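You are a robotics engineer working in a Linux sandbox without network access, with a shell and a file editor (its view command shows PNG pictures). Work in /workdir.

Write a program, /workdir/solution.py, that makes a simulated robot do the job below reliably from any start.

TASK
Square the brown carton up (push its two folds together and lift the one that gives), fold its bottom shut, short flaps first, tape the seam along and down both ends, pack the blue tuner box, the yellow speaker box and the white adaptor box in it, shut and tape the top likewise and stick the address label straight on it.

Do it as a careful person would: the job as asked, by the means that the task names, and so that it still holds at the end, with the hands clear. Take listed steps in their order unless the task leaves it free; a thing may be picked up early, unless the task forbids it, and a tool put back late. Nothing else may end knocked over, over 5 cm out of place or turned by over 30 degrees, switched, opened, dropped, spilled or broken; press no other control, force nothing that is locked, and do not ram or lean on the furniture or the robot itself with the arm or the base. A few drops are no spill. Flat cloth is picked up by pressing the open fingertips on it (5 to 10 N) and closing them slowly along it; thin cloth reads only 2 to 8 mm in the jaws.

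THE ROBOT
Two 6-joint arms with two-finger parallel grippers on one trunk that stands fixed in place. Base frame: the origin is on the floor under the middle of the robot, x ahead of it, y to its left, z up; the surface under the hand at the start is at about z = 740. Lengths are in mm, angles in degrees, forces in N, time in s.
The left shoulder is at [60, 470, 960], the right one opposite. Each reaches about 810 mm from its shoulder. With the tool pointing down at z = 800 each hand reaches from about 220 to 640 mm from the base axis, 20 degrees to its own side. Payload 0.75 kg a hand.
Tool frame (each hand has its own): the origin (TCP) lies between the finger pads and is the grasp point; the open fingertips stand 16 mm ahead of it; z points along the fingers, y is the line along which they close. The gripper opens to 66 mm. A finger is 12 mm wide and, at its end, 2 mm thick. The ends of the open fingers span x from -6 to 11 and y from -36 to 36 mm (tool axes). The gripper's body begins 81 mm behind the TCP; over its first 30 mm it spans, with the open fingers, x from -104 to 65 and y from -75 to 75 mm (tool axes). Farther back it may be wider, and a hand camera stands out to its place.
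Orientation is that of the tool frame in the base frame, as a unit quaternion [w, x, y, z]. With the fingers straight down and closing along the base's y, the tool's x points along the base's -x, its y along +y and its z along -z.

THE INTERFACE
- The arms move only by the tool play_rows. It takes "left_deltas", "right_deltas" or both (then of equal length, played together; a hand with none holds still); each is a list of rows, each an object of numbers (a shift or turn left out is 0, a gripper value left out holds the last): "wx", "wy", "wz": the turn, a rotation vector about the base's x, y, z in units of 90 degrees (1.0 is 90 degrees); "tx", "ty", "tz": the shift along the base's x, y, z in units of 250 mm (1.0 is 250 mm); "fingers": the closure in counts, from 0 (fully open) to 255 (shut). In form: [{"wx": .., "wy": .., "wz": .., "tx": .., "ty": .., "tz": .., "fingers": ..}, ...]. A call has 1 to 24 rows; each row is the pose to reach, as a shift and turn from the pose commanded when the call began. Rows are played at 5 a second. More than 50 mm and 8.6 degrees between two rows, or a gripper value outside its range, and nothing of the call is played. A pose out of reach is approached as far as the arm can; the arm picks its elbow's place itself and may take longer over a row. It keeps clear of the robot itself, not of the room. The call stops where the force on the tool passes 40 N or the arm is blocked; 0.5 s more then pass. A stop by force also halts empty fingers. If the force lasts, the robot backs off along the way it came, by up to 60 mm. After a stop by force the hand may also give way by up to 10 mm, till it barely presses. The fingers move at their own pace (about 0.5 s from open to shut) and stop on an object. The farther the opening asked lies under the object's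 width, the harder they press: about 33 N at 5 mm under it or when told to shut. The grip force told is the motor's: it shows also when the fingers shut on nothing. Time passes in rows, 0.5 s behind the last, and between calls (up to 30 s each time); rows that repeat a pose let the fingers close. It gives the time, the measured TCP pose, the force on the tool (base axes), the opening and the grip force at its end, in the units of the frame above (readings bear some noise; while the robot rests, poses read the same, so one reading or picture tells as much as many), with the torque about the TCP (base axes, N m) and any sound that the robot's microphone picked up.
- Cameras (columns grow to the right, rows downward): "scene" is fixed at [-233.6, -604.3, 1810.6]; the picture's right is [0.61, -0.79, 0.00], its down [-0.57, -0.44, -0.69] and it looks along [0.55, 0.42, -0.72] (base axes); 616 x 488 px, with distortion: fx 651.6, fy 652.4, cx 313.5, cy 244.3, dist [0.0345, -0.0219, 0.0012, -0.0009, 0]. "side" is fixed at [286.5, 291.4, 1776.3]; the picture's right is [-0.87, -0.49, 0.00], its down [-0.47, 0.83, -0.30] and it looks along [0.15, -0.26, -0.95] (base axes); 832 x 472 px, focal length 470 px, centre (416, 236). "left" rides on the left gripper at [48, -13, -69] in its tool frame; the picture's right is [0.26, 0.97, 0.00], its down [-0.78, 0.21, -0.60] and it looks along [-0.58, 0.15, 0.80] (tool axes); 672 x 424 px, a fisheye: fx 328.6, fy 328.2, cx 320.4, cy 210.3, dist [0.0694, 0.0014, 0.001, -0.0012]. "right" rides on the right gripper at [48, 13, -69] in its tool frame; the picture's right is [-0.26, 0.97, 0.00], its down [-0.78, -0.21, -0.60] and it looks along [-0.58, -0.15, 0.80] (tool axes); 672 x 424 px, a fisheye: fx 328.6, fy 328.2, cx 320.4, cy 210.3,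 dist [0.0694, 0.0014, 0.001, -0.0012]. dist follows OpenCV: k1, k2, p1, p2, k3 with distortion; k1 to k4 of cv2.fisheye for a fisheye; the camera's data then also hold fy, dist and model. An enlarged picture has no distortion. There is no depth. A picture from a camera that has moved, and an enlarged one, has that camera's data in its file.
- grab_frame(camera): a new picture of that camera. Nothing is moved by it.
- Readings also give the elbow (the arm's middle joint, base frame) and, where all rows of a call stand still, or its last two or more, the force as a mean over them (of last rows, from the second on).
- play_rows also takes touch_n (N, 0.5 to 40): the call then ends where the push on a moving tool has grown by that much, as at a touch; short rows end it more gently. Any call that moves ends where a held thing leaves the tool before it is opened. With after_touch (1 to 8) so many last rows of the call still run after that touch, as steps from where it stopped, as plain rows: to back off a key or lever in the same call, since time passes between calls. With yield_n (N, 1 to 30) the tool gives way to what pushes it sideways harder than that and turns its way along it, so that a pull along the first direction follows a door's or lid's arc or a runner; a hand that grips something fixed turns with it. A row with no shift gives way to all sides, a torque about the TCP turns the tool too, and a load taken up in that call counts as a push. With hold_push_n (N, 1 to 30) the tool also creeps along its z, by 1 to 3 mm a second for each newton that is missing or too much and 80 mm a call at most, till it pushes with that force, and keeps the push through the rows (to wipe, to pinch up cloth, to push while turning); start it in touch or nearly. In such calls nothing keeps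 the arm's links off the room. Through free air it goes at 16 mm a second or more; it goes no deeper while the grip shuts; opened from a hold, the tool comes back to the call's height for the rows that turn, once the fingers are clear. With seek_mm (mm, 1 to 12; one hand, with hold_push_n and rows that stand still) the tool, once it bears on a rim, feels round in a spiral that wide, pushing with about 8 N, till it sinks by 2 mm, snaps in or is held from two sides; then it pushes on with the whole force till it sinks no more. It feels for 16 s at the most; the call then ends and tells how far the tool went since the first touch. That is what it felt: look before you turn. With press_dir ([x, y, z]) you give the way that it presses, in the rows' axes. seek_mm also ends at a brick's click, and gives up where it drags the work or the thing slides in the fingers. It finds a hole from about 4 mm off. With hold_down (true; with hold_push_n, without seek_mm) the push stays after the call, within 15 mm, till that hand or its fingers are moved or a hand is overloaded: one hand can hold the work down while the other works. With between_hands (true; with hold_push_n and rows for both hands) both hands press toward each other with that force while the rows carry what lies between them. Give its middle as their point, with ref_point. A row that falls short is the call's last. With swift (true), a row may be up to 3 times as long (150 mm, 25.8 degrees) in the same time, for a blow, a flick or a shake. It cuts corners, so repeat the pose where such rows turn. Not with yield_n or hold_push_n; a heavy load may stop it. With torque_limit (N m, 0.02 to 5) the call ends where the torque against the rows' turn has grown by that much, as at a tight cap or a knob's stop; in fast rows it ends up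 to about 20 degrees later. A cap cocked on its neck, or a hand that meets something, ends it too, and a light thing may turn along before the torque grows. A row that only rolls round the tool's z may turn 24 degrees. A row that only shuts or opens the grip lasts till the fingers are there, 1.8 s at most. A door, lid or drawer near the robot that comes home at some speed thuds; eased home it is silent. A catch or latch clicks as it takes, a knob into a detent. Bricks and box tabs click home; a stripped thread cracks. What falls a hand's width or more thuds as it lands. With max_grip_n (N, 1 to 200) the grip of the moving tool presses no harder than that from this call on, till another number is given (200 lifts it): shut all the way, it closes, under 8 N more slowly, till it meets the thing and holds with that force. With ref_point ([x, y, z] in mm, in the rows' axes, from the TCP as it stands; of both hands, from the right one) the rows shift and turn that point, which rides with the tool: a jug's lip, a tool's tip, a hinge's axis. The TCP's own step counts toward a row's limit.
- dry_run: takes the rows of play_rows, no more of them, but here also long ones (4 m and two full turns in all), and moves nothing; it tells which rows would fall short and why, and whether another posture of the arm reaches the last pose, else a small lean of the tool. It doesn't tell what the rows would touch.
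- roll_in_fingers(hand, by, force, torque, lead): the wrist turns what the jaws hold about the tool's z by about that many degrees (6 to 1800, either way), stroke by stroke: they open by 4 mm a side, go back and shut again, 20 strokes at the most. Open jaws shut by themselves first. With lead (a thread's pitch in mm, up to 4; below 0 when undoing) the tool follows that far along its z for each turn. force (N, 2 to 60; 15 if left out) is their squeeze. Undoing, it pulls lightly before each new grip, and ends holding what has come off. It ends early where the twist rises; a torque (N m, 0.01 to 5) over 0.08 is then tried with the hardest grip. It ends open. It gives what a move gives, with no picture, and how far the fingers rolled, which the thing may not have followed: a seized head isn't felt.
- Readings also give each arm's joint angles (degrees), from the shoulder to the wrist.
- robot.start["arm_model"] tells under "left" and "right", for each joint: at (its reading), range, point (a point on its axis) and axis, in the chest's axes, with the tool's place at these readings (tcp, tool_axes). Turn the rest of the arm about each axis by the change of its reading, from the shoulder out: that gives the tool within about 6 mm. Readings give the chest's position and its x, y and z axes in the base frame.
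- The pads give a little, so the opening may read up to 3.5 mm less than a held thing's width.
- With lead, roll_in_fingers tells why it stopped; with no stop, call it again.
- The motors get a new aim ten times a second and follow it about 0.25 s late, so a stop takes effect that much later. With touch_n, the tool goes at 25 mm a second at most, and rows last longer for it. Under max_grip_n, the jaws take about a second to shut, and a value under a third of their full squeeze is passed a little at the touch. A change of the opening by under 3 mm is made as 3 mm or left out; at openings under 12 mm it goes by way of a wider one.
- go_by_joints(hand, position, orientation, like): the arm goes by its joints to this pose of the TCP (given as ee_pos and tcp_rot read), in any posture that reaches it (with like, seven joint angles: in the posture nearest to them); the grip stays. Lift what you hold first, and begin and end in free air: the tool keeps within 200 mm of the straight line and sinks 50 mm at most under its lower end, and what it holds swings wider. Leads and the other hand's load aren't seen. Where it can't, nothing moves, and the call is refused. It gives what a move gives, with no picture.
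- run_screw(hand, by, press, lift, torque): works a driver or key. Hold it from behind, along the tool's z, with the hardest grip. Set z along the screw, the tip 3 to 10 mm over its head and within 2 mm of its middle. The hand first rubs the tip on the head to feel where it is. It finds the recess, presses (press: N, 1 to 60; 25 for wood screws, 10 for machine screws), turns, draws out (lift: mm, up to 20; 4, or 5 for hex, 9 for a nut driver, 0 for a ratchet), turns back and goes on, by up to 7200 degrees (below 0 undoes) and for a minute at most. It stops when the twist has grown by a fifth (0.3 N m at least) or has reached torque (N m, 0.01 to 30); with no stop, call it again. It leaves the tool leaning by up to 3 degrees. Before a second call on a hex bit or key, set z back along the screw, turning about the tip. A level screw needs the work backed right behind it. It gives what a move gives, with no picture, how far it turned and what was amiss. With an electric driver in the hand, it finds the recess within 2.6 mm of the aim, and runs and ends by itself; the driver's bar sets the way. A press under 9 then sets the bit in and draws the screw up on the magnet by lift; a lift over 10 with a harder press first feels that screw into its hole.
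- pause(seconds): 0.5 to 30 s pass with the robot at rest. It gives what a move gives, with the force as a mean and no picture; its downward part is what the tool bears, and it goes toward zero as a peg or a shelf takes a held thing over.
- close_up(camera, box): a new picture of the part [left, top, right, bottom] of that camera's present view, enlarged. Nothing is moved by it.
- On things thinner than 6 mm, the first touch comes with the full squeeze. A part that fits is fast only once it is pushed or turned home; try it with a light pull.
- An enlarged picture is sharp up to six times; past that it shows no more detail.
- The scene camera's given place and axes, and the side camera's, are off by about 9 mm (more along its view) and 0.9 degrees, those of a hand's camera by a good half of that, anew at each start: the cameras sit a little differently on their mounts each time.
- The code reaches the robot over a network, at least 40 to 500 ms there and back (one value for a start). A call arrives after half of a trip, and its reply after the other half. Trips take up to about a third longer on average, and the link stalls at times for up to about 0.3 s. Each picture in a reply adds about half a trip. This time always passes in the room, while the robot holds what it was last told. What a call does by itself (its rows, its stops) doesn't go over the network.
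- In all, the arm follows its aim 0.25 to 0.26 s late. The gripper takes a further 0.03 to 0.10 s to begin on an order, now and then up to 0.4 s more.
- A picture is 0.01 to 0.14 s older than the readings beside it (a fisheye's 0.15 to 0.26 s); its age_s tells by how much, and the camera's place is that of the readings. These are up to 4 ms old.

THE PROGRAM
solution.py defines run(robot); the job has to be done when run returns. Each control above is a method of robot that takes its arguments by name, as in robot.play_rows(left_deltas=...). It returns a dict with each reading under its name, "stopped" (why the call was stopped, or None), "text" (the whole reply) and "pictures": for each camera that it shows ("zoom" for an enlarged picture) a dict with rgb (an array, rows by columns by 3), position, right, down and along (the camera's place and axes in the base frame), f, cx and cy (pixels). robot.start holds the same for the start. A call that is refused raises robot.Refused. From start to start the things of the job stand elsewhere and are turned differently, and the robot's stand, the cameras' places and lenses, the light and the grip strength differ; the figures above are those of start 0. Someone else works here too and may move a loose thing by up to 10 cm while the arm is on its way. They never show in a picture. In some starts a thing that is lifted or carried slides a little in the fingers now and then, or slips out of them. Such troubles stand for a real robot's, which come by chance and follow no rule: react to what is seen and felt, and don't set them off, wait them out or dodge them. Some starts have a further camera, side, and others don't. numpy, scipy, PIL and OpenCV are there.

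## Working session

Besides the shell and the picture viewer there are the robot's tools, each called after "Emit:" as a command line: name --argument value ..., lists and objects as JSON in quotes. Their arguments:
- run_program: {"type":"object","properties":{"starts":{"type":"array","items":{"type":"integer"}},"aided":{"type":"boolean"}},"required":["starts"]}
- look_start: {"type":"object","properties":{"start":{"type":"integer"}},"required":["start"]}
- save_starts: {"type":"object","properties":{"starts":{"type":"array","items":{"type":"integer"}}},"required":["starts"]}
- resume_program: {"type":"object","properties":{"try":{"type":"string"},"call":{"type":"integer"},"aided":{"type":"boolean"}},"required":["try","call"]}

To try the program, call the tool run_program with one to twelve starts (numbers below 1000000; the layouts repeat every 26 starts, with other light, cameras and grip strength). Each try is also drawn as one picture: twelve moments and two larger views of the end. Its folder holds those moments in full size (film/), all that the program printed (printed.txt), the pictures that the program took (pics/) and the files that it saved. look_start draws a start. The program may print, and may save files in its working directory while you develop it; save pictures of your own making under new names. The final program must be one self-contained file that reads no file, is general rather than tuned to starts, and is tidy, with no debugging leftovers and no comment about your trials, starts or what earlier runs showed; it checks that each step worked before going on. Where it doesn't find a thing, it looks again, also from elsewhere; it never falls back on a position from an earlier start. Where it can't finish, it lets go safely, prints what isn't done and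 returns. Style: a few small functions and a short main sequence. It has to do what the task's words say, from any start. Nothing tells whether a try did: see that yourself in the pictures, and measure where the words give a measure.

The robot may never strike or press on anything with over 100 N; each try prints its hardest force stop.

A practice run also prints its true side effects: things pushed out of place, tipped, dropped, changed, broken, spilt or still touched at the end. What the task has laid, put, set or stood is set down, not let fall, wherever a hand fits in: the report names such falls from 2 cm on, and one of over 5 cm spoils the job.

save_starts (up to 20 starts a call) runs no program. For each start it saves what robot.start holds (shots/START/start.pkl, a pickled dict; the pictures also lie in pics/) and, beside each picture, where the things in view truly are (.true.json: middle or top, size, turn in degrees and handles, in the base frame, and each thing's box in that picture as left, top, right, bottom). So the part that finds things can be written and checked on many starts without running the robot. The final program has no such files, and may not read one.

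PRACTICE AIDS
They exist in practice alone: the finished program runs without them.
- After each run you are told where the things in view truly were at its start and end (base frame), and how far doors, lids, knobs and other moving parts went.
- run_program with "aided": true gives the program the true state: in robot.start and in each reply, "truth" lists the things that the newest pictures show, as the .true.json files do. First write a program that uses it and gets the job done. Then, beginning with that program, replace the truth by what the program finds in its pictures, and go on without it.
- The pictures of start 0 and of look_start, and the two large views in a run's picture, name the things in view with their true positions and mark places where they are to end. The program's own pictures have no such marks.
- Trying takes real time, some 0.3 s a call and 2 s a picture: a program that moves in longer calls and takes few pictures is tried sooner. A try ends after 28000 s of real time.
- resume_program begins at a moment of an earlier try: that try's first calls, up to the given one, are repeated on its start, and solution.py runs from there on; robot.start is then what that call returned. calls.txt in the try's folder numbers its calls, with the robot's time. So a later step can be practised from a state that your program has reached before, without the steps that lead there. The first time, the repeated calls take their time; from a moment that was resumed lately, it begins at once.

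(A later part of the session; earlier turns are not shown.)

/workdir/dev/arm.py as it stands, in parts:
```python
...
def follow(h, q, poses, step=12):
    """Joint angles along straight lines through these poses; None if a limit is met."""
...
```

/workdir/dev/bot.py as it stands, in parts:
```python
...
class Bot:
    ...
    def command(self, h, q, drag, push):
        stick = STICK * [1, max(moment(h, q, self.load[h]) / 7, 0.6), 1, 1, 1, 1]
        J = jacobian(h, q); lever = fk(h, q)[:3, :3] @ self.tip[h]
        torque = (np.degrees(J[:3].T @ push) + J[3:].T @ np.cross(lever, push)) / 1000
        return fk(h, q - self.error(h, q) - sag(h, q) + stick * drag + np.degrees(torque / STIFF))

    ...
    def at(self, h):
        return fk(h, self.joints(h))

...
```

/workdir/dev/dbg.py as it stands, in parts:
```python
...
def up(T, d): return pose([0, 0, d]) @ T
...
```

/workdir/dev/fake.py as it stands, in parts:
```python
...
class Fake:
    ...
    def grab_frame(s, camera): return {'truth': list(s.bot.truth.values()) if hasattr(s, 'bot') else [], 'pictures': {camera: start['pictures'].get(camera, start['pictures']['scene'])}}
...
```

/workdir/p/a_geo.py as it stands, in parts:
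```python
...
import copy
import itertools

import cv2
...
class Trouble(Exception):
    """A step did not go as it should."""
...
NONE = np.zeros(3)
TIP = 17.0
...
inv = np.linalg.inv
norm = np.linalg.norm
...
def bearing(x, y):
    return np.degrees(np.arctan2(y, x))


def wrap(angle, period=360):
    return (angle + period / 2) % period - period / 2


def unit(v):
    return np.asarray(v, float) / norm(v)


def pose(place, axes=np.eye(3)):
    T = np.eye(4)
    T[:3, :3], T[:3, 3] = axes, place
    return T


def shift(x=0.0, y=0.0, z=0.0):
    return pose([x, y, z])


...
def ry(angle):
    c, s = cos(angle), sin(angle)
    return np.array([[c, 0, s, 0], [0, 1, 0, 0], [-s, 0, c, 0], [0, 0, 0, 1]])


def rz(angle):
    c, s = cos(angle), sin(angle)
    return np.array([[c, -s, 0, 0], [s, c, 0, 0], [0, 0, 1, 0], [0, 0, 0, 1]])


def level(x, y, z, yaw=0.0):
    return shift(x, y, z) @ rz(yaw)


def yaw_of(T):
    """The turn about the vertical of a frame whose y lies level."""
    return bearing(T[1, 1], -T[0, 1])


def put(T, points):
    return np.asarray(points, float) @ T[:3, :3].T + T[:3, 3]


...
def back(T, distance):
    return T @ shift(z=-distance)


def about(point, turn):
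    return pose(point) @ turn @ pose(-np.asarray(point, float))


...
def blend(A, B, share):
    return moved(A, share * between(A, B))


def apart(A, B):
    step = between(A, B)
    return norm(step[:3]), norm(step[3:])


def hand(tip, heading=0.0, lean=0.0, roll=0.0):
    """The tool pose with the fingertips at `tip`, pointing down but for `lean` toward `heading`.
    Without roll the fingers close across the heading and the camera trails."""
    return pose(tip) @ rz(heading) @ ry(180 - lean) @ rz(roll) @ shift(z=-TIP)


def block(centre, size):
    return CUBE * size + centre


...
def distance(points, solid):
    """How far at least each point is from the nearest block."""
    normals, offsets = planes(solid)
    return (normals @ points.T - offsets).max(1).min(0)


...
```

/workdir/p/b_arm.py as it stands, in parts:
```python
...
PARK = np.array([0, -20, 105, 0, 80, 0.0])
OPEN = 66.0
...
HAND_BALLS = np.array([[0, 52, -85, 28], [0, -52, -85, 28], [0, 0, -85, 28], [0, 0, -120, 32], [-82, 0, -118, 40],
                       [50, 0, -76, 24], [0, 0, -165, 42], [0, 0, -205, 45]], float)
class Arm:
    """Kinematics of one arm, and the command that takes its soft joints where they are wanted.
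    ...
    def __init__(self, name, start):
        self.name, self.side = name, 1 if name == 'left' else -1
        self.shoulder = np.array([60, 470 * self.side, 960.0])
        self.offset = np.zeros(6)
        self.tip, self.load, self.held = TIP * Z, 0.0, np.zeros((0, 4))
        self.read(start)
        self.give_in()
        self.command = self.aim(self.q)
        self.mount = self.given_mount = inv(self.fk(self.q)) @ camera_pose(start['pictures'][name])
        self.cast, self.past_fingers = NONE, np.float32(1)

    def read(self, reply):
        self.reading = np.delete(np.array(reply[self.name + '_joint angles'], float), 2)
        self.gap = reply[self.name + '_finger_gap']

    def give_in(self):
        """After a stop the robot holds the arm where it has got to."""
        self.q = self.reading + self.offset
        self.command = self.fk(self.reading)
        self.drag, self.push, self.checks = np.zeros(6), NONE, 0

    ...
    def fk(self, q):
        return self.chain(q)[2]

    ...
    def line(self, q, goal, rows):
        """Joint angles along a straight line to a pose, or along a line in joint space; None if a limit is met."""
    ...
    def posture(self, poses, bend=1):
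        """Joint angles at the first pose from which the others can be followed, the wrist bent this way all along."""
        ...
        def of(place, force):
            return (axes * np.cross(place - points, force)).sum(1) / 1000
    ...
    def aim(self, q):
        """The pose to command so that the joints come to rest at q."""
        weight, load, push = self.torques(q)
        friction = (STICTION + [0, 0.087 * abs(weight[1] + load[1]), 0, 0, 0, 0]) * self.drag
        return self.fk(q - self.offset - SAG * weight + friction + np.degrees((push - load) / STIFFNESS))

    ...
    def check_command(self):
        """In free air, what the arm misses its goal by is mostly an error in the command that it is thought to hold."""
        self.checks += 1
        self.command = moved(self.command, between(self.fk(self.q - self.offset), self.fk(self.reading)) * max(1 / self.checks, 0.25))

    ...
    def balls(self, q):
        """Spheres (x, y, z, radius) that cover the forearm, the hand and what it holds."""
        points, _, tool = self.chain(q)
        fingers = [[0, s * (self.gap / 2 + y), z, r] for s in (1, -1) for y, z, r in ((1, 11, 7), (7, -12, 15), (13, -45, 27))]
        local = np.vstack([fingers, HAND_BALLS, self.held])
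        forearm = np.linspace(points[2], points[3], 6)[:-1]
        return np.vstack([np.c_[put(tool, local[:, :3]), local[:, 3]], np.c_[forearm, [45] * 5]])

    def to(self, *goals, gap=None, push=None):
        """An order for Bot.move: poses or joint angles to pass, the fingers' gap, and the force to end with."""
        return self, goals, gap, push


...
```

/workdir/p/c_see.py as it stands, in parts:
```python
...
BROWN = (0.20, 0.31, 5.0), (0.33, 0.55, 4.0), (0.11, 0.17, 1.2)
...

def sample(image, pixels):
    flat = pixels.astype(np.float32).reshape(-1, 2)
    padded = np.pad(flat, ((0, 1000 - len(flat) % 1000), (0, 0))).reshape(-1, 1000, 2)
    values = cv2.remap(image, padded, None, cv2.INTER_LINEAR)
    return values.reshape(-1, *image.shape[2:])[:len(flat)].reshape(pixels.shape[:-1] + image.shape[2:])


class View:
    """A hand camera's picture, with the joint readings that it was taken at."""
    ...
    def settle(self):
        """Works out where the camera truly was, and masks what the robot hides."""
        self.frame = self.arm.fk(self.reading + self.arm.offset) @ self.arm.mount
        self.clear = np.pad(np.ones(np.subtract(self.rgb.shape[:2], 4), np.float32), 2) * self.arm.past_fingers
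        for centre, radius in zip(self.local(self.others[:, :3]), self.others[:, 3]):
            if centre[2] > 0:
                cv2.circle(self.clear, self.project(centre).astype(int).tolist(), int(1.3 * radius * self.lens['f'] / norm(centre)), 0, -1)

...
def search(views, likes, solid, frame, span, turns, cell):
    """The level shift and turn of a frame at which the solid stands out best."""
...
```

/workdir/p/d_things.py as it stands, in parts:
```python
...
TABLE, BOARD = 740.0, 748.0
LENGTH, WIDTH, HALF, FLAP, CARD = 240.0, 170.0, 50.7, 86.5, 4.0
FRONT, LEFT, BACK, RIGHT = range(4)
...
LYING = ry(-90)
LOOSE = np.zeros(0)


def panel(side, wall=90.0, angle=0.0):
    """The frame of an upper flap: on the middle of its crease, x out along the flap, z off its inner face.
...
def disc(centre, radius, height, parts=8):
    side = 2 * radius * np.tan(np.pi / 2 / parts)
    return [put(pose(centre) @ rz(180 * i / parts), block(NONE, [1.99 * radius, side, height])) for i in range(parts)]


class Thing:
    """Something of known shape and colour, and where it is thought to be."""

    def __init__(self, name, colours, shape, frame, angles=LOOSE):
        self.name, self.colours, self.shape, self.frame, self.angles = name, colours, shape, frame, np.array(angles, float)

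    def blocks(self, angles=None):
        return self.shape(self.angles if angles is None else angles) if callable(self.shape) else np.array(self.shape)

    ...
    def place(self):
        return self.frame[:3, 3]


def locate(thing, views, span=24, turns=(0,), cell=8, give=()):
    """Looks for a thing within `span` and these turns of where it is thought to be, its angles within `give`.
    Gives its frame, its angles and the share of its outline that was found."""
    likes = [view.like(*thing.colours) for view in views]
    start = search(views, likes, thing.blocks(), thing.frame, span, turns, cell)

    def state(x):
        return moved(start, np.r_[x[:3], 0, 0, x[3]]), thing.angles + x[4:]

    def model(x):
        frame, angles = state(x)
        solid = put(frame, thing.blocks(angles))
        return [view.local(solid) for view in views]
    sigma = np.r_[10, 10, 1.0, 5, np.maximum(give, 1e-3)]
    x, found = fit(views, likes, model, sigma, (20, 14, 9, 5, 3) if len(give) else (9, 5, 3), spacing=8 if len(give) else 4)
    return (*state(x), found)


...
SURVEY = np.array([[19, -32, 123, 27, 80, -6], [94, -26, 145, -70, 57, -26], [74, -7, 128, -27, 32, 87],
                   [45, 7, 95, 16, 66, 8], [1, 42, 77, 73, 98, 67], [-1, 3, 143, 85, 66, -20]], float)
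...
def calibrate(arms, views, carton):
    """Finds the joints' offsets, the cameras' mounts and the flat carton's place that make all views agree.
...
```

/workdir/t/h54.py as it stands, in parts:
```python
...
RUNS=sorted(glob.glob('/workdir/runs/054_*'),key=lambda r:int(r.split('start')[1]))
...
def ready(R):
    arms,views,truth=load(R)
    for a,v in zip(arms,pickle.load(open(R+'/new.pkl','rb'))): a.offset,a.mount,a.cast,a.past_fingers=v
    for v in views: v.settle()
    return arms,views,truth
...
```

View /tmp/m.png

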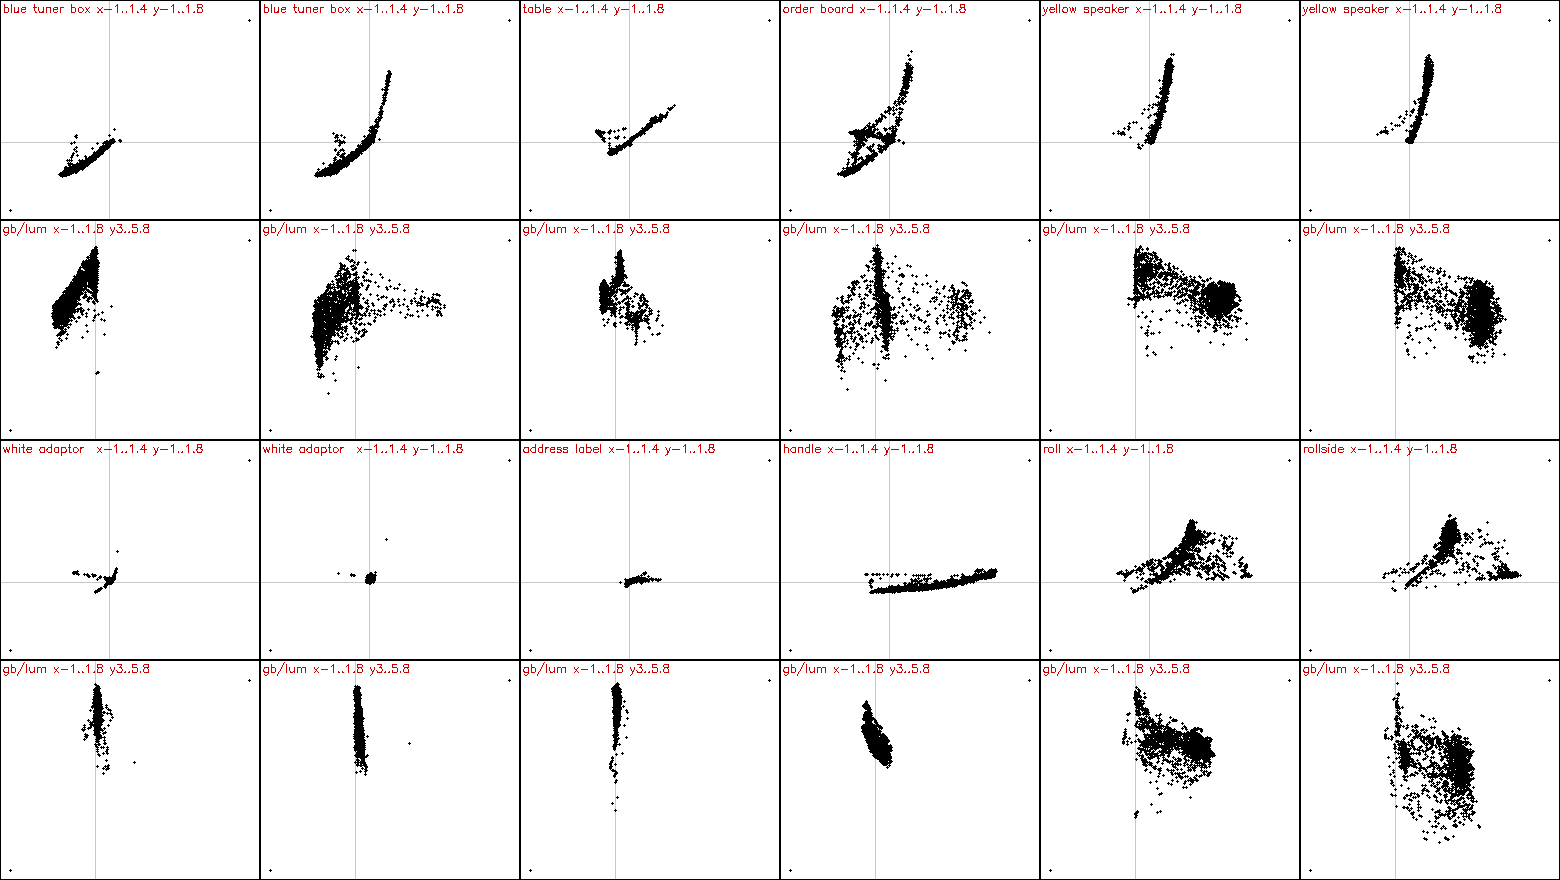

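```bash
cd /workdir/p && python3 - <<'E'
s=open('c_see.py').read()
i,j=s.index('BROWN ='),s.index('def sample')
s=s[:i]+'''BROWN = (0.20, 0.31, 5.0), (0.33, 0.55, 4.0), (0.09, 0.14, 1.2)
BLUE = (-0.31, -0.34, 4.9), (-0.48, -0.47, 4.2), (0.13, 0.12, 0.9)
YELLOW = (0.16, 0.8, 5.1), (0.2, 1.1, 4.4), (0.1, 0.25, 1.0)
WHITE = (0.01, 0.03, 5.6), (0.02, 0.06, 4.9), (0.09, 0.09, 0.35)
PAPER = (0.01, 0.01, 5.7), (0.01, 0.01, 5.3), (0.09, 0.07, 0.35)
RED = (0.6, 0.0, 4.9), (1.05, 0.12, 4.3), (0.3, 0.15, 1.0)
TAPE = (0.38, 0.68, 4.9), (0.43, 0.82, 4.2), (0.1, 0.18, 1.0)
GREEN = (-0.30, 0.12, 4.8), (-0.38, 0.15, 4.2), (0.12, 0.1, 1.0)


'''+s[j:]
open('c_see.py','w').write(s)
s=open('a_geo.py').read().replace('import itertools','import itertools\nimport re'); open('a_geo.py','w').write(s)
E
cat > e_bot.py <<'E'
from d_things import *


# ---------------------------------------------------------------- the robot at its table

ROOM = np.array([block([500, 0, BOARD - 50], [2000, 3000, 100]), block([-100, 0, 738], [580, 3000, 200]),
                 block([60, 470, 850], [140, 140, 380]), block([60, -470, 850], [140, 140, 380])])
SIGHT = unit([0, -0.22, 1])


class Bot:
    """Both arms, and the things that they have to keep clear of."""

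    def __init__(self, robot):
        self.robot = robot
        self.left, self.right = self.arms = [Arm(name, robot.start) for name in ('left', 'right')]
        self.things, self.heard = {}, []

    def other(self, arm):
        return self.right if arm is self.left else self.left

    def call(self, control, arms, **arguments):
        """A control that moves these arms."""
        try:
            reply = getattr(self.robot, control)(**arguments)
        except self.robot.Refused as refusal:
            for arm in arms:
                arm.give_in()
            raise Trouble(str(refusal))
        for arm in self.arms:
            arm.read(reply)
        self.heard += ', '.join(re.findall(r'^heard: (.*)', reply['text'], re.M)).split(', ')
        if reply['stopped']:
            for arm in arms:
                arm.give_in()
            raise Trouble(reply['stopped'])

    def paths(self, orders, mm, deg):
        """Joint angles, row by row, that take the arms through their goals in step with each other."""
        paths = [[arm.q] for arm, *_ in orders]
        for leg in range(max(len(goals) for _, goals, *_ in orders)):
            def lines(rows):
                found = [arm.line(path[-1], goals[min(leg, len(goals) - 1)], rows) for path, (arm, goals, *_) in zip(paths, orders)]
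                if None in found:
                    raise Trouble('a pose is out of reach')
                return found
            sizes = [np.divide(apart(arm.fk(a), arm.fk(b)), (mm, deg)).max()
                     for (arm, *_), path, line in zip(orders, paths, lines(8)) for a, b in zip(path[-1:] + line, line)]
            paths = [path + line for path, line in zip(paths, lines(max(1, int(np.ceil(8 * max(sizes))))))]
        return [path[1:] for path in paths]

    def move(self, *orders, mm=36, deg=6.5, free=False, rest=0, **options):
        """Plays orders made by Arm.to, by at most mm and deg a row, and then `rest` still rows."""
        paths, rest = self.paths(orders, mm, deg), max(rest, 2 * free)
        pushes = [list(np.linspace(arm.push, arm.push if push is None else push, len(path) + 1)[1:])
                  for (arm, _, _, push), path in zip(orders, paths)]
        paths, pushes = ([each + each[-1:] * rest for each in lists] for lists in (paths, pushes))
        for part in np.array_split(range(len(paths[0])), -(-len(paths[0]) // 24)):
            rows = {arm.name + '_deltas': arm.rows([path[i] for i in part], [push[i] for i in part], gap)
                    for (arm, _, gap, _), path, push in zip(orders, paths, pushes)}
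            self.call('play_rows', [arm for arm, *_ in orders], **rows, **options)
        for arm, *_ in orders if free else ():
            if np.abs(arm.reading + arm.offset - arm.q).max() > 8:
                self.swing(arm, arm.q)
            arm.check_command()

    def swing(self, arm, q):
        """By the robot's own joint move, for where rows have left the arm in another posture."""
        arm.q, arm.push, arm.checks = q, NONE, 0
        arm.command = arm.aim(q)
        x, y, z, w = Rotation.from_matrix(arm.command[:3, :3]).as_quat().tolist()
        self.call('go_by_joints', [arm], hand=arm.name, position=arm.command[:3, 3].tolist(), orientation=[w, x, y, z],
                  like=np.insert(q - arm.offset, 2, 0).tolist())

    def grip(self, arms, gap, **options):
        self.move(*(arm.to(arm.q, gap=gap) for arm in arms), rest=3, **options)

    def clearances(self, arm, path):
        """How far the arm is from everything else at each of these joint angles."""
        solid = np.concatenate([ROOM] + [thing.solid() for thing in self.things.values() if thing is not arm.holds])
        balls, other = np.array([arm.balls(q) for q in path]), self.other(arm).balls(self.other(arm).q)
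        room = distance(balls[..., :3].reshape(-1, 3), solid).reshape(len(path), -1)
        mutual = (norm(balls[:, :, None, :3] - other[:, :3], axis=3) - other[:, 3]).min(2)
        return (np.minimum(room, mutual) - balls[..., 3]).min(1)

    def margin(self, arm, route):
        """By how much a route through these joint angles keeps the clearance that it should; that is less near its ends."""
        path = np.concatenate([np.linspace(a, b, 2 + int(np.abs(b - a).max() / 4)) for a, b in zip([arm.q] + route, route)])
        clear, way = self.clearances(arm, path), np.r_[0, np.cumsum(np.abs(np.diff(path, axis=0)).max(1))]
        return (clear - np.minimum(35, np.minimum(clear[0] + way, clear[-1] + way[-1] - way))).min()

    def travel(self, arm, *poses, gap=None, bend=1, **options):
        """Through free air to these joint angles, or to the first pose in a posture that can follow the others."""
        q = poses[0] if poses[0].ndim == 1 else arm.posture(poses, bend)
        if q is None:
            raise Trouble('a pose is out of reach')
        routes, best = [[q]], (-np.inf, None)
        for lift in np.outer((12, 25, 45), [0, -1, 0, 0, 0, 0]):
            home = np.r_[PARK[:3], arm.q[3:]] + lift, np.r_[PARK[:3], q[3:]] + lift
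            routes += [[(arm.q + q) / 2 + lift, q], [arm.q + lift, q + lift, q], [arm.q + lift, *home, q + lift, q]]
        for route in routes:
            best = max(best, (self.margin(arm, route), route), key=lambda each: each[0])
            if best[0] > -1:
                break
        if best[0] < -30:
            raise Trouble('no free way for the %s arm' % arm.name)
        self.move(arm.to(*best[1], gap=gap, push=NONE), free=True, **options)

    def look(self, arm):
        return View(self.robot.grab_frame(camera=arm.name)['pictures'][arm.name], arm, self.other(arm))

    def vantage(self, arm, target, offset):
        """The easiest posture that aims the open hand's camera at a point from this offset, mirrored for the right arm."""
        def facing(v):
            return rz(bearing(v[0], v[1])) @ ry(bearing(v[2], norm(v[:2])))
        for inward in np.arange(0, 0.8, 0.1):
            eye = target + np.multiply(offset, [1, arm.side, 1])
            eye[:2] += inward * (arm.shoulder - eye)[:2]
            poses = [pose(eye) @ facing(target - eye) @ rz(180 + roll) @ inv(facing(arm.mount[:3, :3] @ SIGHT)) @ pose(-arm.mount[:3, 3])
                     for roll in range(-80, 81, 20)]
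            postures = [q for q in (arm.posture([T]) for T in poses) if q is not None and q[4] > 15 and q[2] > 25]
            postures = [q for q in postures if self.clearances(arm, [q])[0] > 25]
            if postures:
                return min(postures, key=lambda q: norm(q[3:] - PARK[3:]))
        raise Trouble('no place to look from')

    def look_at(self, arms, target, offset):
        for arm in arms:
            self.travel(arm, self.vantage(arm, target, offset), gap=OPEN)
        return [self.look(arm) for arm in arms]

    def find(self, thing, arms, views=None, offsets=((-130, 220, 380), (-30, 150, 450), (-220, 120, 330)), give=(), enough=0.6):
        """Sees where a thing is: near where it is thought to be, else farther round, else from elsewhere."""
        searches = (24, (-6, 0, 6), 8), (140, range(-40, 41, 8), 12), (240, range(-90, 90, 10), 14)
        for offset in ((None,) if views else ()) + offsets:
            views = views if offset is None else self.look_at(arms, thing.place(), offset)
            for span, turns, cell in searches:
                frame, angles, found = locate(thing, views, span, turns, cell, give)
                if found > enough:
                    thing.frame, thing.angles, self.things[thing.name] = frame, angles, thing
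                    return views
        raise Trouble('the %s is not to be found' % thing.name)
E
python3 - <<'E'
s=open('/workdir/p/b_arm.py').read()
s=s.replace("self.tip, self.load, self.held = TIP * Z, 0.0, np.zeros((0, 4))","self.take(None)")
s=s.replace('''    def give_in(self):''','''    def take(self, thing, grasp=None, weight=0.0):
        """Notes what the hand holds, that thing's frame in the tool, and its mass."""
        self.holds, self.grasp, self.load, self.tip = thing, grasp, weight, TIP * Z

    def give_in(self):''')
s=s.replace("local = np.vstack([fingers, HAND_BALLS, self.held])","""local = np.vstack([fingers, HAND_BALLS])
        if self.holds:
            local = np.vstack([local, np.c_[put(self.grasp, self.holds.balls[:, :3]), self.holds.balls[:, 3]]])""")
open('/workdir/p/b_arm.py','w').write(s)
s=open('/workdir/p/d_things.py').read()
s=s.replace('''    def __init__(self, name, colours, shape, frame, angles=LOOSE):
        self.name, self.colours, self.shape, self.frame, self.angles = name, colours, shape, frame, np.array(angles, float)
''','''    def __init__(self, name, colours, shape, frame, angles=(), balls=((0, 0, 0, 10),)):
        self.name, self.colours, self.shape, self.frame = name, colours, shape, frame
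        self.angles, self.balls = np.array(angles, float), np.array(balls, float)
''').replace("LOOSE = np.zeros(0)\n","")
open('/workdir/p/d_things.py','w').write(s)
E
cd ../t && cat > th.py <<'E'
from h54 import *
BOX={'blue tuner box':(BLUE,(120,50,40)),'yellow speaker box':(YELLOW,(110,42,36)),'white adaptor box':(WHITE,(140,54,48))}
GUN=[block([-93.5,-17,0],[119,28,34])]+disc([33,8,0],55,48)
def one(R):
    arms,views,T=ready(R); views=views[:12]; c=T['brown carton']; yc=c['centre'][1]-85; s=R[-7:]
    def go(name,th,vs,span,turns,cell,per=180,dy=0):
        t=time.time(); th.frame,_,f=locate(th,vs,span,turns,cell); g=T.get(name)
        return ' | %s %.1fs f%.2f %s'%(name[:3],time.time()-t,f,'-' if not g else '%s %.0f'%((th.place()-g['centre']).round().astype(int),wrap(yaw_of(th.frame)-g['yaw']-dy,per)))
    Lv=[v for v in views if v.arm is arms[0]]; Rv=[v for v in views if v.arm is arms[1]]
    b=Thing('b',[GREEN],[block(NONE,[220,340,8])],level(490,yc+390,744)); s+=go('order board',b,views,160,range(-90,90,10),16)
    for n,(col,size) in BOX.items():
        s+=go(n,Thing(n,[col],[block(NONE,size)],level(*b.place()[:2],748+size[2]/2)),views,150,range(-90,90,15),12)
    l=Thing('l',[PAPER],[block(NONE,[114,76,.5])],level(550,yc-300,823)); s+=go('address label',l,views,140,range(-24,25,12),12,dy=90)
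    g=Thing('g',[RED,TAPE],GUN,l.frame@shift(-81,-127,-46)); s+=go('red tape gun',g,views,60,range(-16,17,8),10,360)
    p=Thing('p',[GREEN],[block(NONE,[340,260,8])],l.frame@shift(-70,-55,-79)); s+=go('packing board',p,views,60,range(-16,17,8),10,dy=90)
    return s
for s in Pool(2).imap(one,RUNS): print(s)
E
OMP_NUM_THREADS=1 python3 th.py | sed 's/  */ /g; s/\[ /[/g'
```

```text
_start0 | ord 0.7s f0.67 [7 4 2] -0 | blu 0.4s f0.54 [7 3 -1] -1 | yel 0.4s f0.69 [7 3 0] 0 | whi 0.5s f0.86 [5 1 -1] -0 | add 0.4s f1.00 [-2 -9 1] -1 | red 0.5s f0.55 [4 -1 2] 1 | pac 0.4s f0.67 [-1 -4 7] -0
_start2 | ord 0.7s f0.59 [-7 12 4] 1 | blu 0.4s f0.72 [3 10 0] 0 | yel 0.4s f0.62 [0 9 0] 2 | whi 0.5s f0.63 [1 9 1] 1 | add 0.4s f0.68 [8 10 -1] -0 | red 0.5s f0.40 [9 5 -1] -0 | pac 0.4s f0.27 [7 5 -1] 1
_start4 | ord 0.6s f0.54 [5 6 4] -0 | blu 0.5s f0.71 [3 4 0] -1 | yel 0.4s f0.83 [4 3 0] -1 | whi 0.5s f0.97 [4 3 0] 0 | add 0.3s f0.92 [1 0 -1] -0 | red 0.5s f0.54 [7 -6 -3] 1 | pac 0.4s f0.29 [1 -10 -3] -1
_start5 | ord 0.7s f0.61 [3 16 1] 1 | blu 0.5s f0.41 [3 33 -2] 22 | yel 0.4s f0.65 [3 15 -1] 1 | whi 0.5s f0.84 [5 13 0] 2 | add 0.4s f0.83 [16 15 0] 6 | red 0.5s f0.43 [20 16 -1] 7 | pac 0.4s f0.43 [18 7 1] 2
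_start9 | ord 0.7s f0.64 [6 3 6] 0 | blu 0.4s f0.64 [7 0 0] -1 | yel 0.4s f0.67 [8 1 0] -0 | whi 0.5s f0.82 [6 2 -1] 0 | add 0.4s f0.81 [3 -1 -1] -0 | red 0.6s f0.43 [9 -3 -2] -2 | pac 0.4s f0.27 [-3 -54 0] -2
start10 | ord 0.7s f0.64 [-4 5 7] 0 | blu 0.4s f0.76 [0 6 0] 1 | yel 0.4s f0.72 [-2 5 0] 2 | whi 0.5s f0.90 [-3 3 1] -0 | add 0.4s f0.86 [4 3 -1] 0 | red 0.6s f0.36 [10 0 -1] -1 | pac 0.4s f0.33 [2 -1 2] -0
start13 | ord 0.7s f0.64 [1 2 3] 0 | blu 0.5s f0.81 [2 2 -2] -0 | yel 0.5s f0.83 [4 2 -1] -0 | whi 0.6s f0.94 [5 2 1] -1 | add 0.4s f0.96 [3 -5 0] -0 | red 0.6s f0.55 [7 -1 -1] -1 | pac 0.4s f0.34 [2 -4 -1] -1
start14 | ord 0.7s f0.62 [3 1 6] 0 | blu 0.5s f0.73 [4 -1 1] -0 | yel 0.5s f0.77 [4 0 1] -1 | whi 0.5s f0.85 [3 0 0] 0 | add 0.4s f0.93 [0 -6 0] 0 | red 0.6s f0.54 [1 -2 0] -1 | pac 0.4s f0.42 [-2 -7 2] -1
start17 | ord 0.8s f0.66 [1 2 0] -0 | blu 0.5s f0.36 [0 10 -2] 8 | yel 0.5s f0.64 [1 2 0] -0 | whi 0.6s f0.89 [1 0 -1] -0 | add 0.4s f0.96 [3 -9 2] -4 | red 0.6s f0.53 [3 -3 1] -3 | pac 0.4s f0.67 [-6 -6 7] -0
start18 | ord 0.8s f0.62 [7 5 -2] 0 | blu 0.5s f0.83 [8 5 -6] -0 | yel 0.5s f0.51 [6 1 -3] 1 | whi 0.6s f0.77 [6 0 -3] 0 | add 0.4s f0.75 [6 -2 -2] -0 | red 0.6s f0.39 [11 -1 -3] -2 | pac 0.4s f0.41 [6 -1 -1] -0
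start19 | ord 0.7s f0.64 [1 3 7] -1 | blu 0.5s f0.71 [5 5 0] -0 | yel 0.5s f0.79 [4 3 2] 0 | whi 0.5s f0.89 [2 3 2] -1 | add 0.4s f0.99 [1 -2 -1] 0 | red 0.6s f0.51 [5 -3 0] 2 | pac 0.4s f0.49 [2 -2 2] 0
start21 | ord 0.8s f0.63 [9 -2 2] -1 | blu 0.5s f0.43 [9 -2 -1] 0 | yel 0.5s f0.58 [8 -3 0] -0 | whi 0.5s f0.96 [6 -5 0] -1 | add 0.4s f0.94 [-2 -13 0] -0 | red 0.5s f0.50 [-2 -14 -1] -3 | pac 0.4s f0.56 [-2 -12 1] -1
```

```bash
cd /workdir/p && python3 - <<'E'
s=open('d_things.py').read()
s=s.replace('''    start = search(views, likes, thing.blocks(), thing.frame, span, turns, cell)
''','''    start = search(views, likes, thing.blocks(), thing.frame, span, turns, cell)
    start = search(views, likes, thing.blocks(), start, 15, range(-6, 7, 3), 5)
''').replace("span=24, turns=(0,), cell=8, give=()","span, turns, cell, give=()")
open('d_things.py','w').write(s)
s=open('e_bot.py').read()
i=s.index("    def find(")
s=s[:i]+'''    def find(self, thing, arms, views=None, offsets=VANTAGES, give=(), enough=0.6):
        """Sees where a thing is: near where it is thought to be, else farther round, else from elsewhere."""
        for offset in ((None,) if views else ()) + offsets:
            views = views if offset is None else self.look_at(arms, thing.place(), offset)
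            results = []
            for span, turns, cell in SEARCHES:
                results.append(locate(thing, views, span, turns, cell, give))
                if results[-1][2] > max(enough, 0.7):
                    break
            frame, angles, found = max(results, key=lambda result: result[2])
            if found > enough:
                thing.frame, thing.angles, self.things[thing.name] = frame, angles, thing
                return views
        raise Trouble('the %s is not to be found' % thing.name)
'''
s=s.replace("SIGHT = unit([0, -0.22, 1])\n","""SIGHT = unit([0, -0.22, 1])
VANTAGES = (-130, 220, 380), (-30, 150, 450), (-220, 120, 330)
SEARCHES = (24, (-6, 0, 6), 8), (132, range(-40, 41, 8), 12), (224, range(-90, 90, 10), 14)
""")
open('e_bot.py','w').write(s)
E
cat > f_carton.py <<'E'
from e_bot import *


# ---------------------------------------------------------------- taking stock

BOXES = (('blue tuner box', BLUE, (120, 50, 40)), ('yellow speaker box', YELLOW, (110, 42, 36)), ('white adaptor box', WHITE, (140, 54, 48)))
GUN = [block([-93.5, -17, 0], [119, 28, 34])] + disc([33, 8, 0], 55, 48)
FEEDER_TOP = 823.0


def survey(bot):
    """Looks at the flat carton from many postures, which also shows how the arms and cameras truly stand."""
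    carton = bot.carton = Thing('carton', [BROWN], carton_shape, level(450, -20, TABLE + 7) @ LYING, [2, 0, 0, 0, 0, 0])
    views = []
    for q in SURVEY:
        bot.move(*(arm.to(q) for arm in bot.arms), free=True)
        views += [bot.look(arm) for arm in bot.arms]
    if calibrate(bot.arms, views, carton) < 0.6:
        raise Trouble('the flat carton is not to be found')
    bot.things[carton.name] = carton
    for view in views:
        view.settle()
    take_stock(bot, views)


def take_stock(bot, views):
    """Finds the other things, and the lane between the two boards in which the carton is worked on."""
    def find(arm, name, colours, shape, frame, enough=0.35, **more):
        thing = Thing(name, colours, shape, frame, **more)
        bot.find(thing, [arm], views, enough=enough)
        return thing
    x, y, _ = bot.carton.place()
    orders = find(bot.left, 'order board', [GREEN], [block(NONE, [220, 340, 1])], level(x + 40, y + 390, BOARD))
    bot.boxes = [find(bot.left, name, [colour], [block(NONE, size)], up(orders.frame, size[2] / 2),
                      balls=[(x, 0, 0, 36) for x in (-45, 0, 45)]) for name, colour, size in BOXES]
    bot.label = find(bot.right, 'label', [PAPER], [block(NONE, [114, 76, 0.5])], level(x + 100, y - 300, FEEDER_TOP), balls=[(30, 0, 0, 40)])
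    bot.things['feeder'] = Thing('feeder', [], [block([26, 0, -37.5], [118, 120, 75])], bot.label.frame)
    bot.gun = find(bot.right, 'tape gun', [RED, TAPE], GUN, bot.label.frame @ shift(-80, -130, -46),
                   balls=[(-130, -17, 0, 25), (33, 8, 0, 60), (120, -35, 0, 40)])
    tools = Thing('packing board', [], [block(NONE, [340, 260, 1])], bot.label.frame @ shift(-70, -55, BOARD - FEEDER_TOP))
    middle = np.array([[470, (orders.place()[1] + tools.place()[1]) / 2, BOARD]])
    left, right = (distance(middle, board.solid())[0] for board in (orders, tools))
    bot.lane = level(470, middle[0, 1] + (left - right) / 2, TABLE, np.mean([wrap(yaw_of(board.frame), 90) for board in (orders, tools)]))
    bot.lane_width = left + right


def in_lane(bot, wanted, leeway):
    """The y nearest to the wanted one that is within `leeway` of the lane's middle."""
    return np.clip(wanted, bot.lane[1, 3] - leeway, bot.lane[1, 3] + leeway)


def resting(bot, frame, height=0.0, angles=None):
    """This frame of the carton, raised or lowered till the carton's lowest corner is at this height over the table."""
    return up(frame, TABLE + height - put(frame, bot.carton.blocks(angles))[..., 2].min())


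def see_carton(bot, frame=None, wall=None, upper=None, give=(1, 3, 3, 3, 3, 0)):
    """Notes how the carton should now be, then looks where it is and how far its wall and upper flaps are turned."""
    carton = bot.carton
    carton.angles[0] = carton.angles[0] if wall is None else wall
    carton.angles[1:5] = carton.angles[1:5] if upper is None else upper
    carton.frame = resting(bot, carton.frame if frame is None else frame)
    views = bot.find(carton, bot.arms, give=give)
    carton.frame = resting(bot, carton.frame)
    return views


def check(worked, complaint):
    if not worked:
        raise Trouble(complaint)


# ---------------------------------------------------------------- squaring the carton up

FOLD = (LENGTH + WIDTH) / 2


def floor_of(carton):
    """The level frame on the table under a carton that lies on its front wall."""
    return level(*carton.place()[:2], TABLE, yaw_of(carton.frame))


def drag_flat(bot):
    """Slides the flat carton, under the fingertips, to where both folds can be got at."""
    goal = bot.lane @ shift(y=min(0, bot.lane_width / 2 - FOLD - 24))

    def tips(F, height):
        return [F @ hand([0, y, z + height], -45 * arm.side, 12) for arm, y, z in zip(bot.arms, (160, -150), (9, 14))]
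    for _ in range(3):
        start = floor_of(bot.carton)
        far, angle = apart(start, goal)
        if far < 12 and angle < 4:
            return
        for arm, *poses in zip(bot.arms, tips(start, 40), tips(start, 0), tips(goal, 0)):
            bot.travel(arm, *poses, gap=0)
        bot.move(*(arm.to(T, push=-6 * Z) for arm, T in zip(bot.arms, tips(start, 0))), mm=7)
        pull = 2 * unit(goal[:3, 3] - start[:3, 3]) - 6 * Z
        bot.move(*(arm.to(T, push=pull) for arm, T in zip(bot.arms, tips(goal, 0))), mm=10, deg=2, rest=1)
        bot.move(*(arm.to(T, push=NONE) for arm, T in zip(bot.arms, tips(goal, 40))), mm=10)
        see_carton(bot, goal @ LYING, give=(0, 0, 0, 0, 0, 0))
    check(apart(floor_of(bot.carton), goal)[0] < 30, 'the flat carton does not slide')


def left_fold(F, y=0.0, z=0.0, lean=21):
    """The shut left fingers on the table, their inner edge at the height of the left fold's crease."""
    return F @ hand([-30, FOLD + 7.5 + y, 1 + z], -90, lean, 180)


def right_fold(F, y=0.0, z=0.0, lean=7.6):
    """The right fingers astride the right fold: the inner one on the back wall, the outer one at the crease."""
    return F @ hand([-30, -FOLD + y + 30 / cos(lean) - 15 * cos(lean), 14 + z - 15 * sin(lean)], 90, lean, 90)


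def press_folds(bot, F, force):
    """Pushes the folds together and lifts the right one. Tells whether the carton gave."""
    left, right = bot.arms
    inward = F[:3, 1]

    def squeeze(force, lift, lean=7.6, **options):
        bot.move(left.to(left_fold(F), push=-force * inward - 6 * Z), right.to(right_fold(F, 0, lift, lean), push=force * inward), **options)
        return norm(put(left.at(), TIP * Z) - put(right.at(), [0, 15, TIP] * np.sign(-right.at()[:3, 1] @ inward * Y + X + Z)))
    bot.travel(left, left_fold(F, 10, 40), left_fold(F), left_fold(F, -140, 0, 29), gap=0)
    bot.travel(right, right_fold(F, -10, 40), right_fold(F), right_fold(F, 0, 160, 30), gap=30)
    bot.move(left.to(left_fold(F, 9), push=-6 * Z), right.to(right_fold(F, -10), push=-3 * Z), mm=6)
    bot.move(left.to(left_fold(F), push=-10 * inward - 6 * Z), right.to(right_fold(F), push=10 * inward - 3 * Z), mm=2)
    flat = squeeze(12, 0, rest=2)
    squeeze(12, 18, mm=4)
    squeeze(force, 20, mm=0.4, rest=2)
    squeeze(force - 4, 45, mm=5)
    if flat - squeeze(12, 70, 12, mm=5, rest=2) > 6:
        return True
    squeeze(10, 3, mm=8)
    bot.move(left.to(left_fold(F, 9), left_fold(F, 10, 40), push=NONE), right.to(right_fold(F, -10, 3), right_fold(F, -10, 40), push=NONE), mm=6)
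    return False


def open_out(bot, F):
    """Works the creases loose: the right fold goes straight up while the left one comes in, and back again."""
    left, right = bot.arms

    def arc(walls, force):
        bot.move(left.to(*(left_fold(F, WIDTH * (cos(w) - 1), 0, np.interp(w, (60, 80), (21, 29))) for w in walls), push=-force * F[:3, 1] - 4 * Z),
                 right.to(*(right_fold(F, 0, WIDTH * sin(w) - 10, np.interp(w, (25, 45), (12, 30))) for w in walls), push=force * F[:3, 1]), mm=8, deg=3)
    arc((35,), 5)
    arc((45, 55, 65, 72, 80), 5)
    arc((72, 65, 55, 45, 35), 2)
    bot.move(left.to(left_fold(F, -10), left_fold(F, -5, 90), push=NONE),
             right.to(right_fold(F, -15, 95, 21), right_fold(F, -20, 170, 21), push=NONE), mm=10)


def pop(bot):
    for force in (24, 29, 34):
        drag_flat(bot)
        F = floor_of(bot.carton)
        gave = press_folds(bot, F, force)
        if gave:
            open_out(bot, F)
        see_carton(bot, F @ shift(y=-12 * gave) @ LYING, wall=22 if gave else 2, give=(10, 1, 1, 1, 1, 0))
        if bot.carton.angles[0] > 12:
            return
    raise Trouble('the folds do not give')


def stand_up(bot):
    """Takes the half-open carton by its back bottom flap and stands it bottom up."""
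    carton, arm = bot.carton, bot.left if bot.lane[1, 3] > 0 else bot.right
    wall = carton.angles[0] + 9
    goal = resting(bot, level(405, bot.lane[1, 3], 0))
    spot = [FLAP - 28, WIDTH * cos(wall) / 2, 0]
    pinch = hand(spot, 180 + 30 * arm.side, 90, 90)
    for roll in (0, 180):
        pick = carton.frame @ panel(BACK, carton.angles[0]) @ about(spot, ry(-27)) @ pinch @ rz(roll)
        grasp = panel(BACK, wall) @ pinch @ rz(roll)
        angles = [wall, 0, 0, 0, 0, 0]
        carry = [resting(bot, blend(pick @ inv(grasp), goal, share), 25, angles) @ grasp for share in np.linspace(0, 1, 6)]
        poses = [up(back(pick, 50), 30), back(pick, 45), pick, *carry, goal @ grasp]
        if arm.posture(poses) is not None:
            break
    bot.travel(bot.other(arm), PARK)
    bot.travel(arm, *poses, gap=50)
    bot.move(arm.to(back(pick, 45)), free=True)
    bot.move(arm.to(pick), mm=12)
    bot.grip([arm], 0)
    check(arm.gap > 1, 'the flap is not in the fingers')
    bot.move(arm.to(*carry), mm=15, deg=4)
    bot.move(arm.to(goal @ grasp), mm=6)
    bot.grip([arm], 40)
    bot.move(arm.to(back(goal @ grasp, 55)), mm=15)
    see_carton(bot, goal, wall=wall, give=(10, 3, 3, 3, 3, 0))


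def first_plan(bot, plans):
    """The first of these plans, each a list of poses for either arm, that both can follow."""
    for plan in plans:
        if all(arm.posture(poses) is not None for arm, poses in zip(bot.arms, plan)):
            return plan
    raise Trouble('the carton is out of reach')


def shear(bot):
    """Takes both long flaps and shears the carton well past square, so that it springs back to square."""
    start, wall = bot.carton.frame, bot.carton.angles[0]
    over, goal = (resting(bot, level(405, in_lane(bot, 0, leeway), 0)) for leeway in (35, 80))
    stages = [(blend(start, over, min(1, (w - wall) / 50)), w) for w in np.linspace(wall, 135, 7)] + [(blend(over, goal, 0.5), 112), (goal, 90)]

    def plan(lean):
        def grasp(arm, frame, w):
            return frame @ hand(put(panel(1 - arm.side, w), [FLAP - 25, 0, 0]) + arm.side * 80 * Y, -90 * arm.side, lean, 180)
        return [[up(grasp(arm, start, wall), 55), grasp(arm, start, wall), *(up(grasp(arm, *stage), 6) for stage in stages),
                 grasp(arm, goal, 90), up(grasp(arm, goal, 90), 60)] for arm in bot.arms]
    poses = first_plan(bot, map(plan, (35, 42, 50, 58)))

    def move(part, **options):
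        bot.move(*(arm.to(*each[part]) for arm, each in zip(bot.arms, poses)), **options)
    for arm, each in zip(bot.arms, poses):
        bot.travel(arm, *each, gap=46)
    move(slice(1, 2), mm=12)
    bot.grip(bot.arms, 0)
    held = min(arm.gap for arm in bot.arms) > 1
    if held:
        move(slice(2, -2), mm=10)
        move(slice(-2, -1), mm=4, rest=1)
    bot.grip(bot.arms, 46)
    bot.move(*(arm.to(up(arm.goal(), 60)) for arm in bot.arms), mm=15)
    see_carton(bot, goal if held else start, wall=89 if held else wall, give=(8, 3, 3, 3, 3, 0))
    check(abs(bot.carton.angles[0] - 90) < 7, 'the carton is not square')
E
```

```text
(no output)
```

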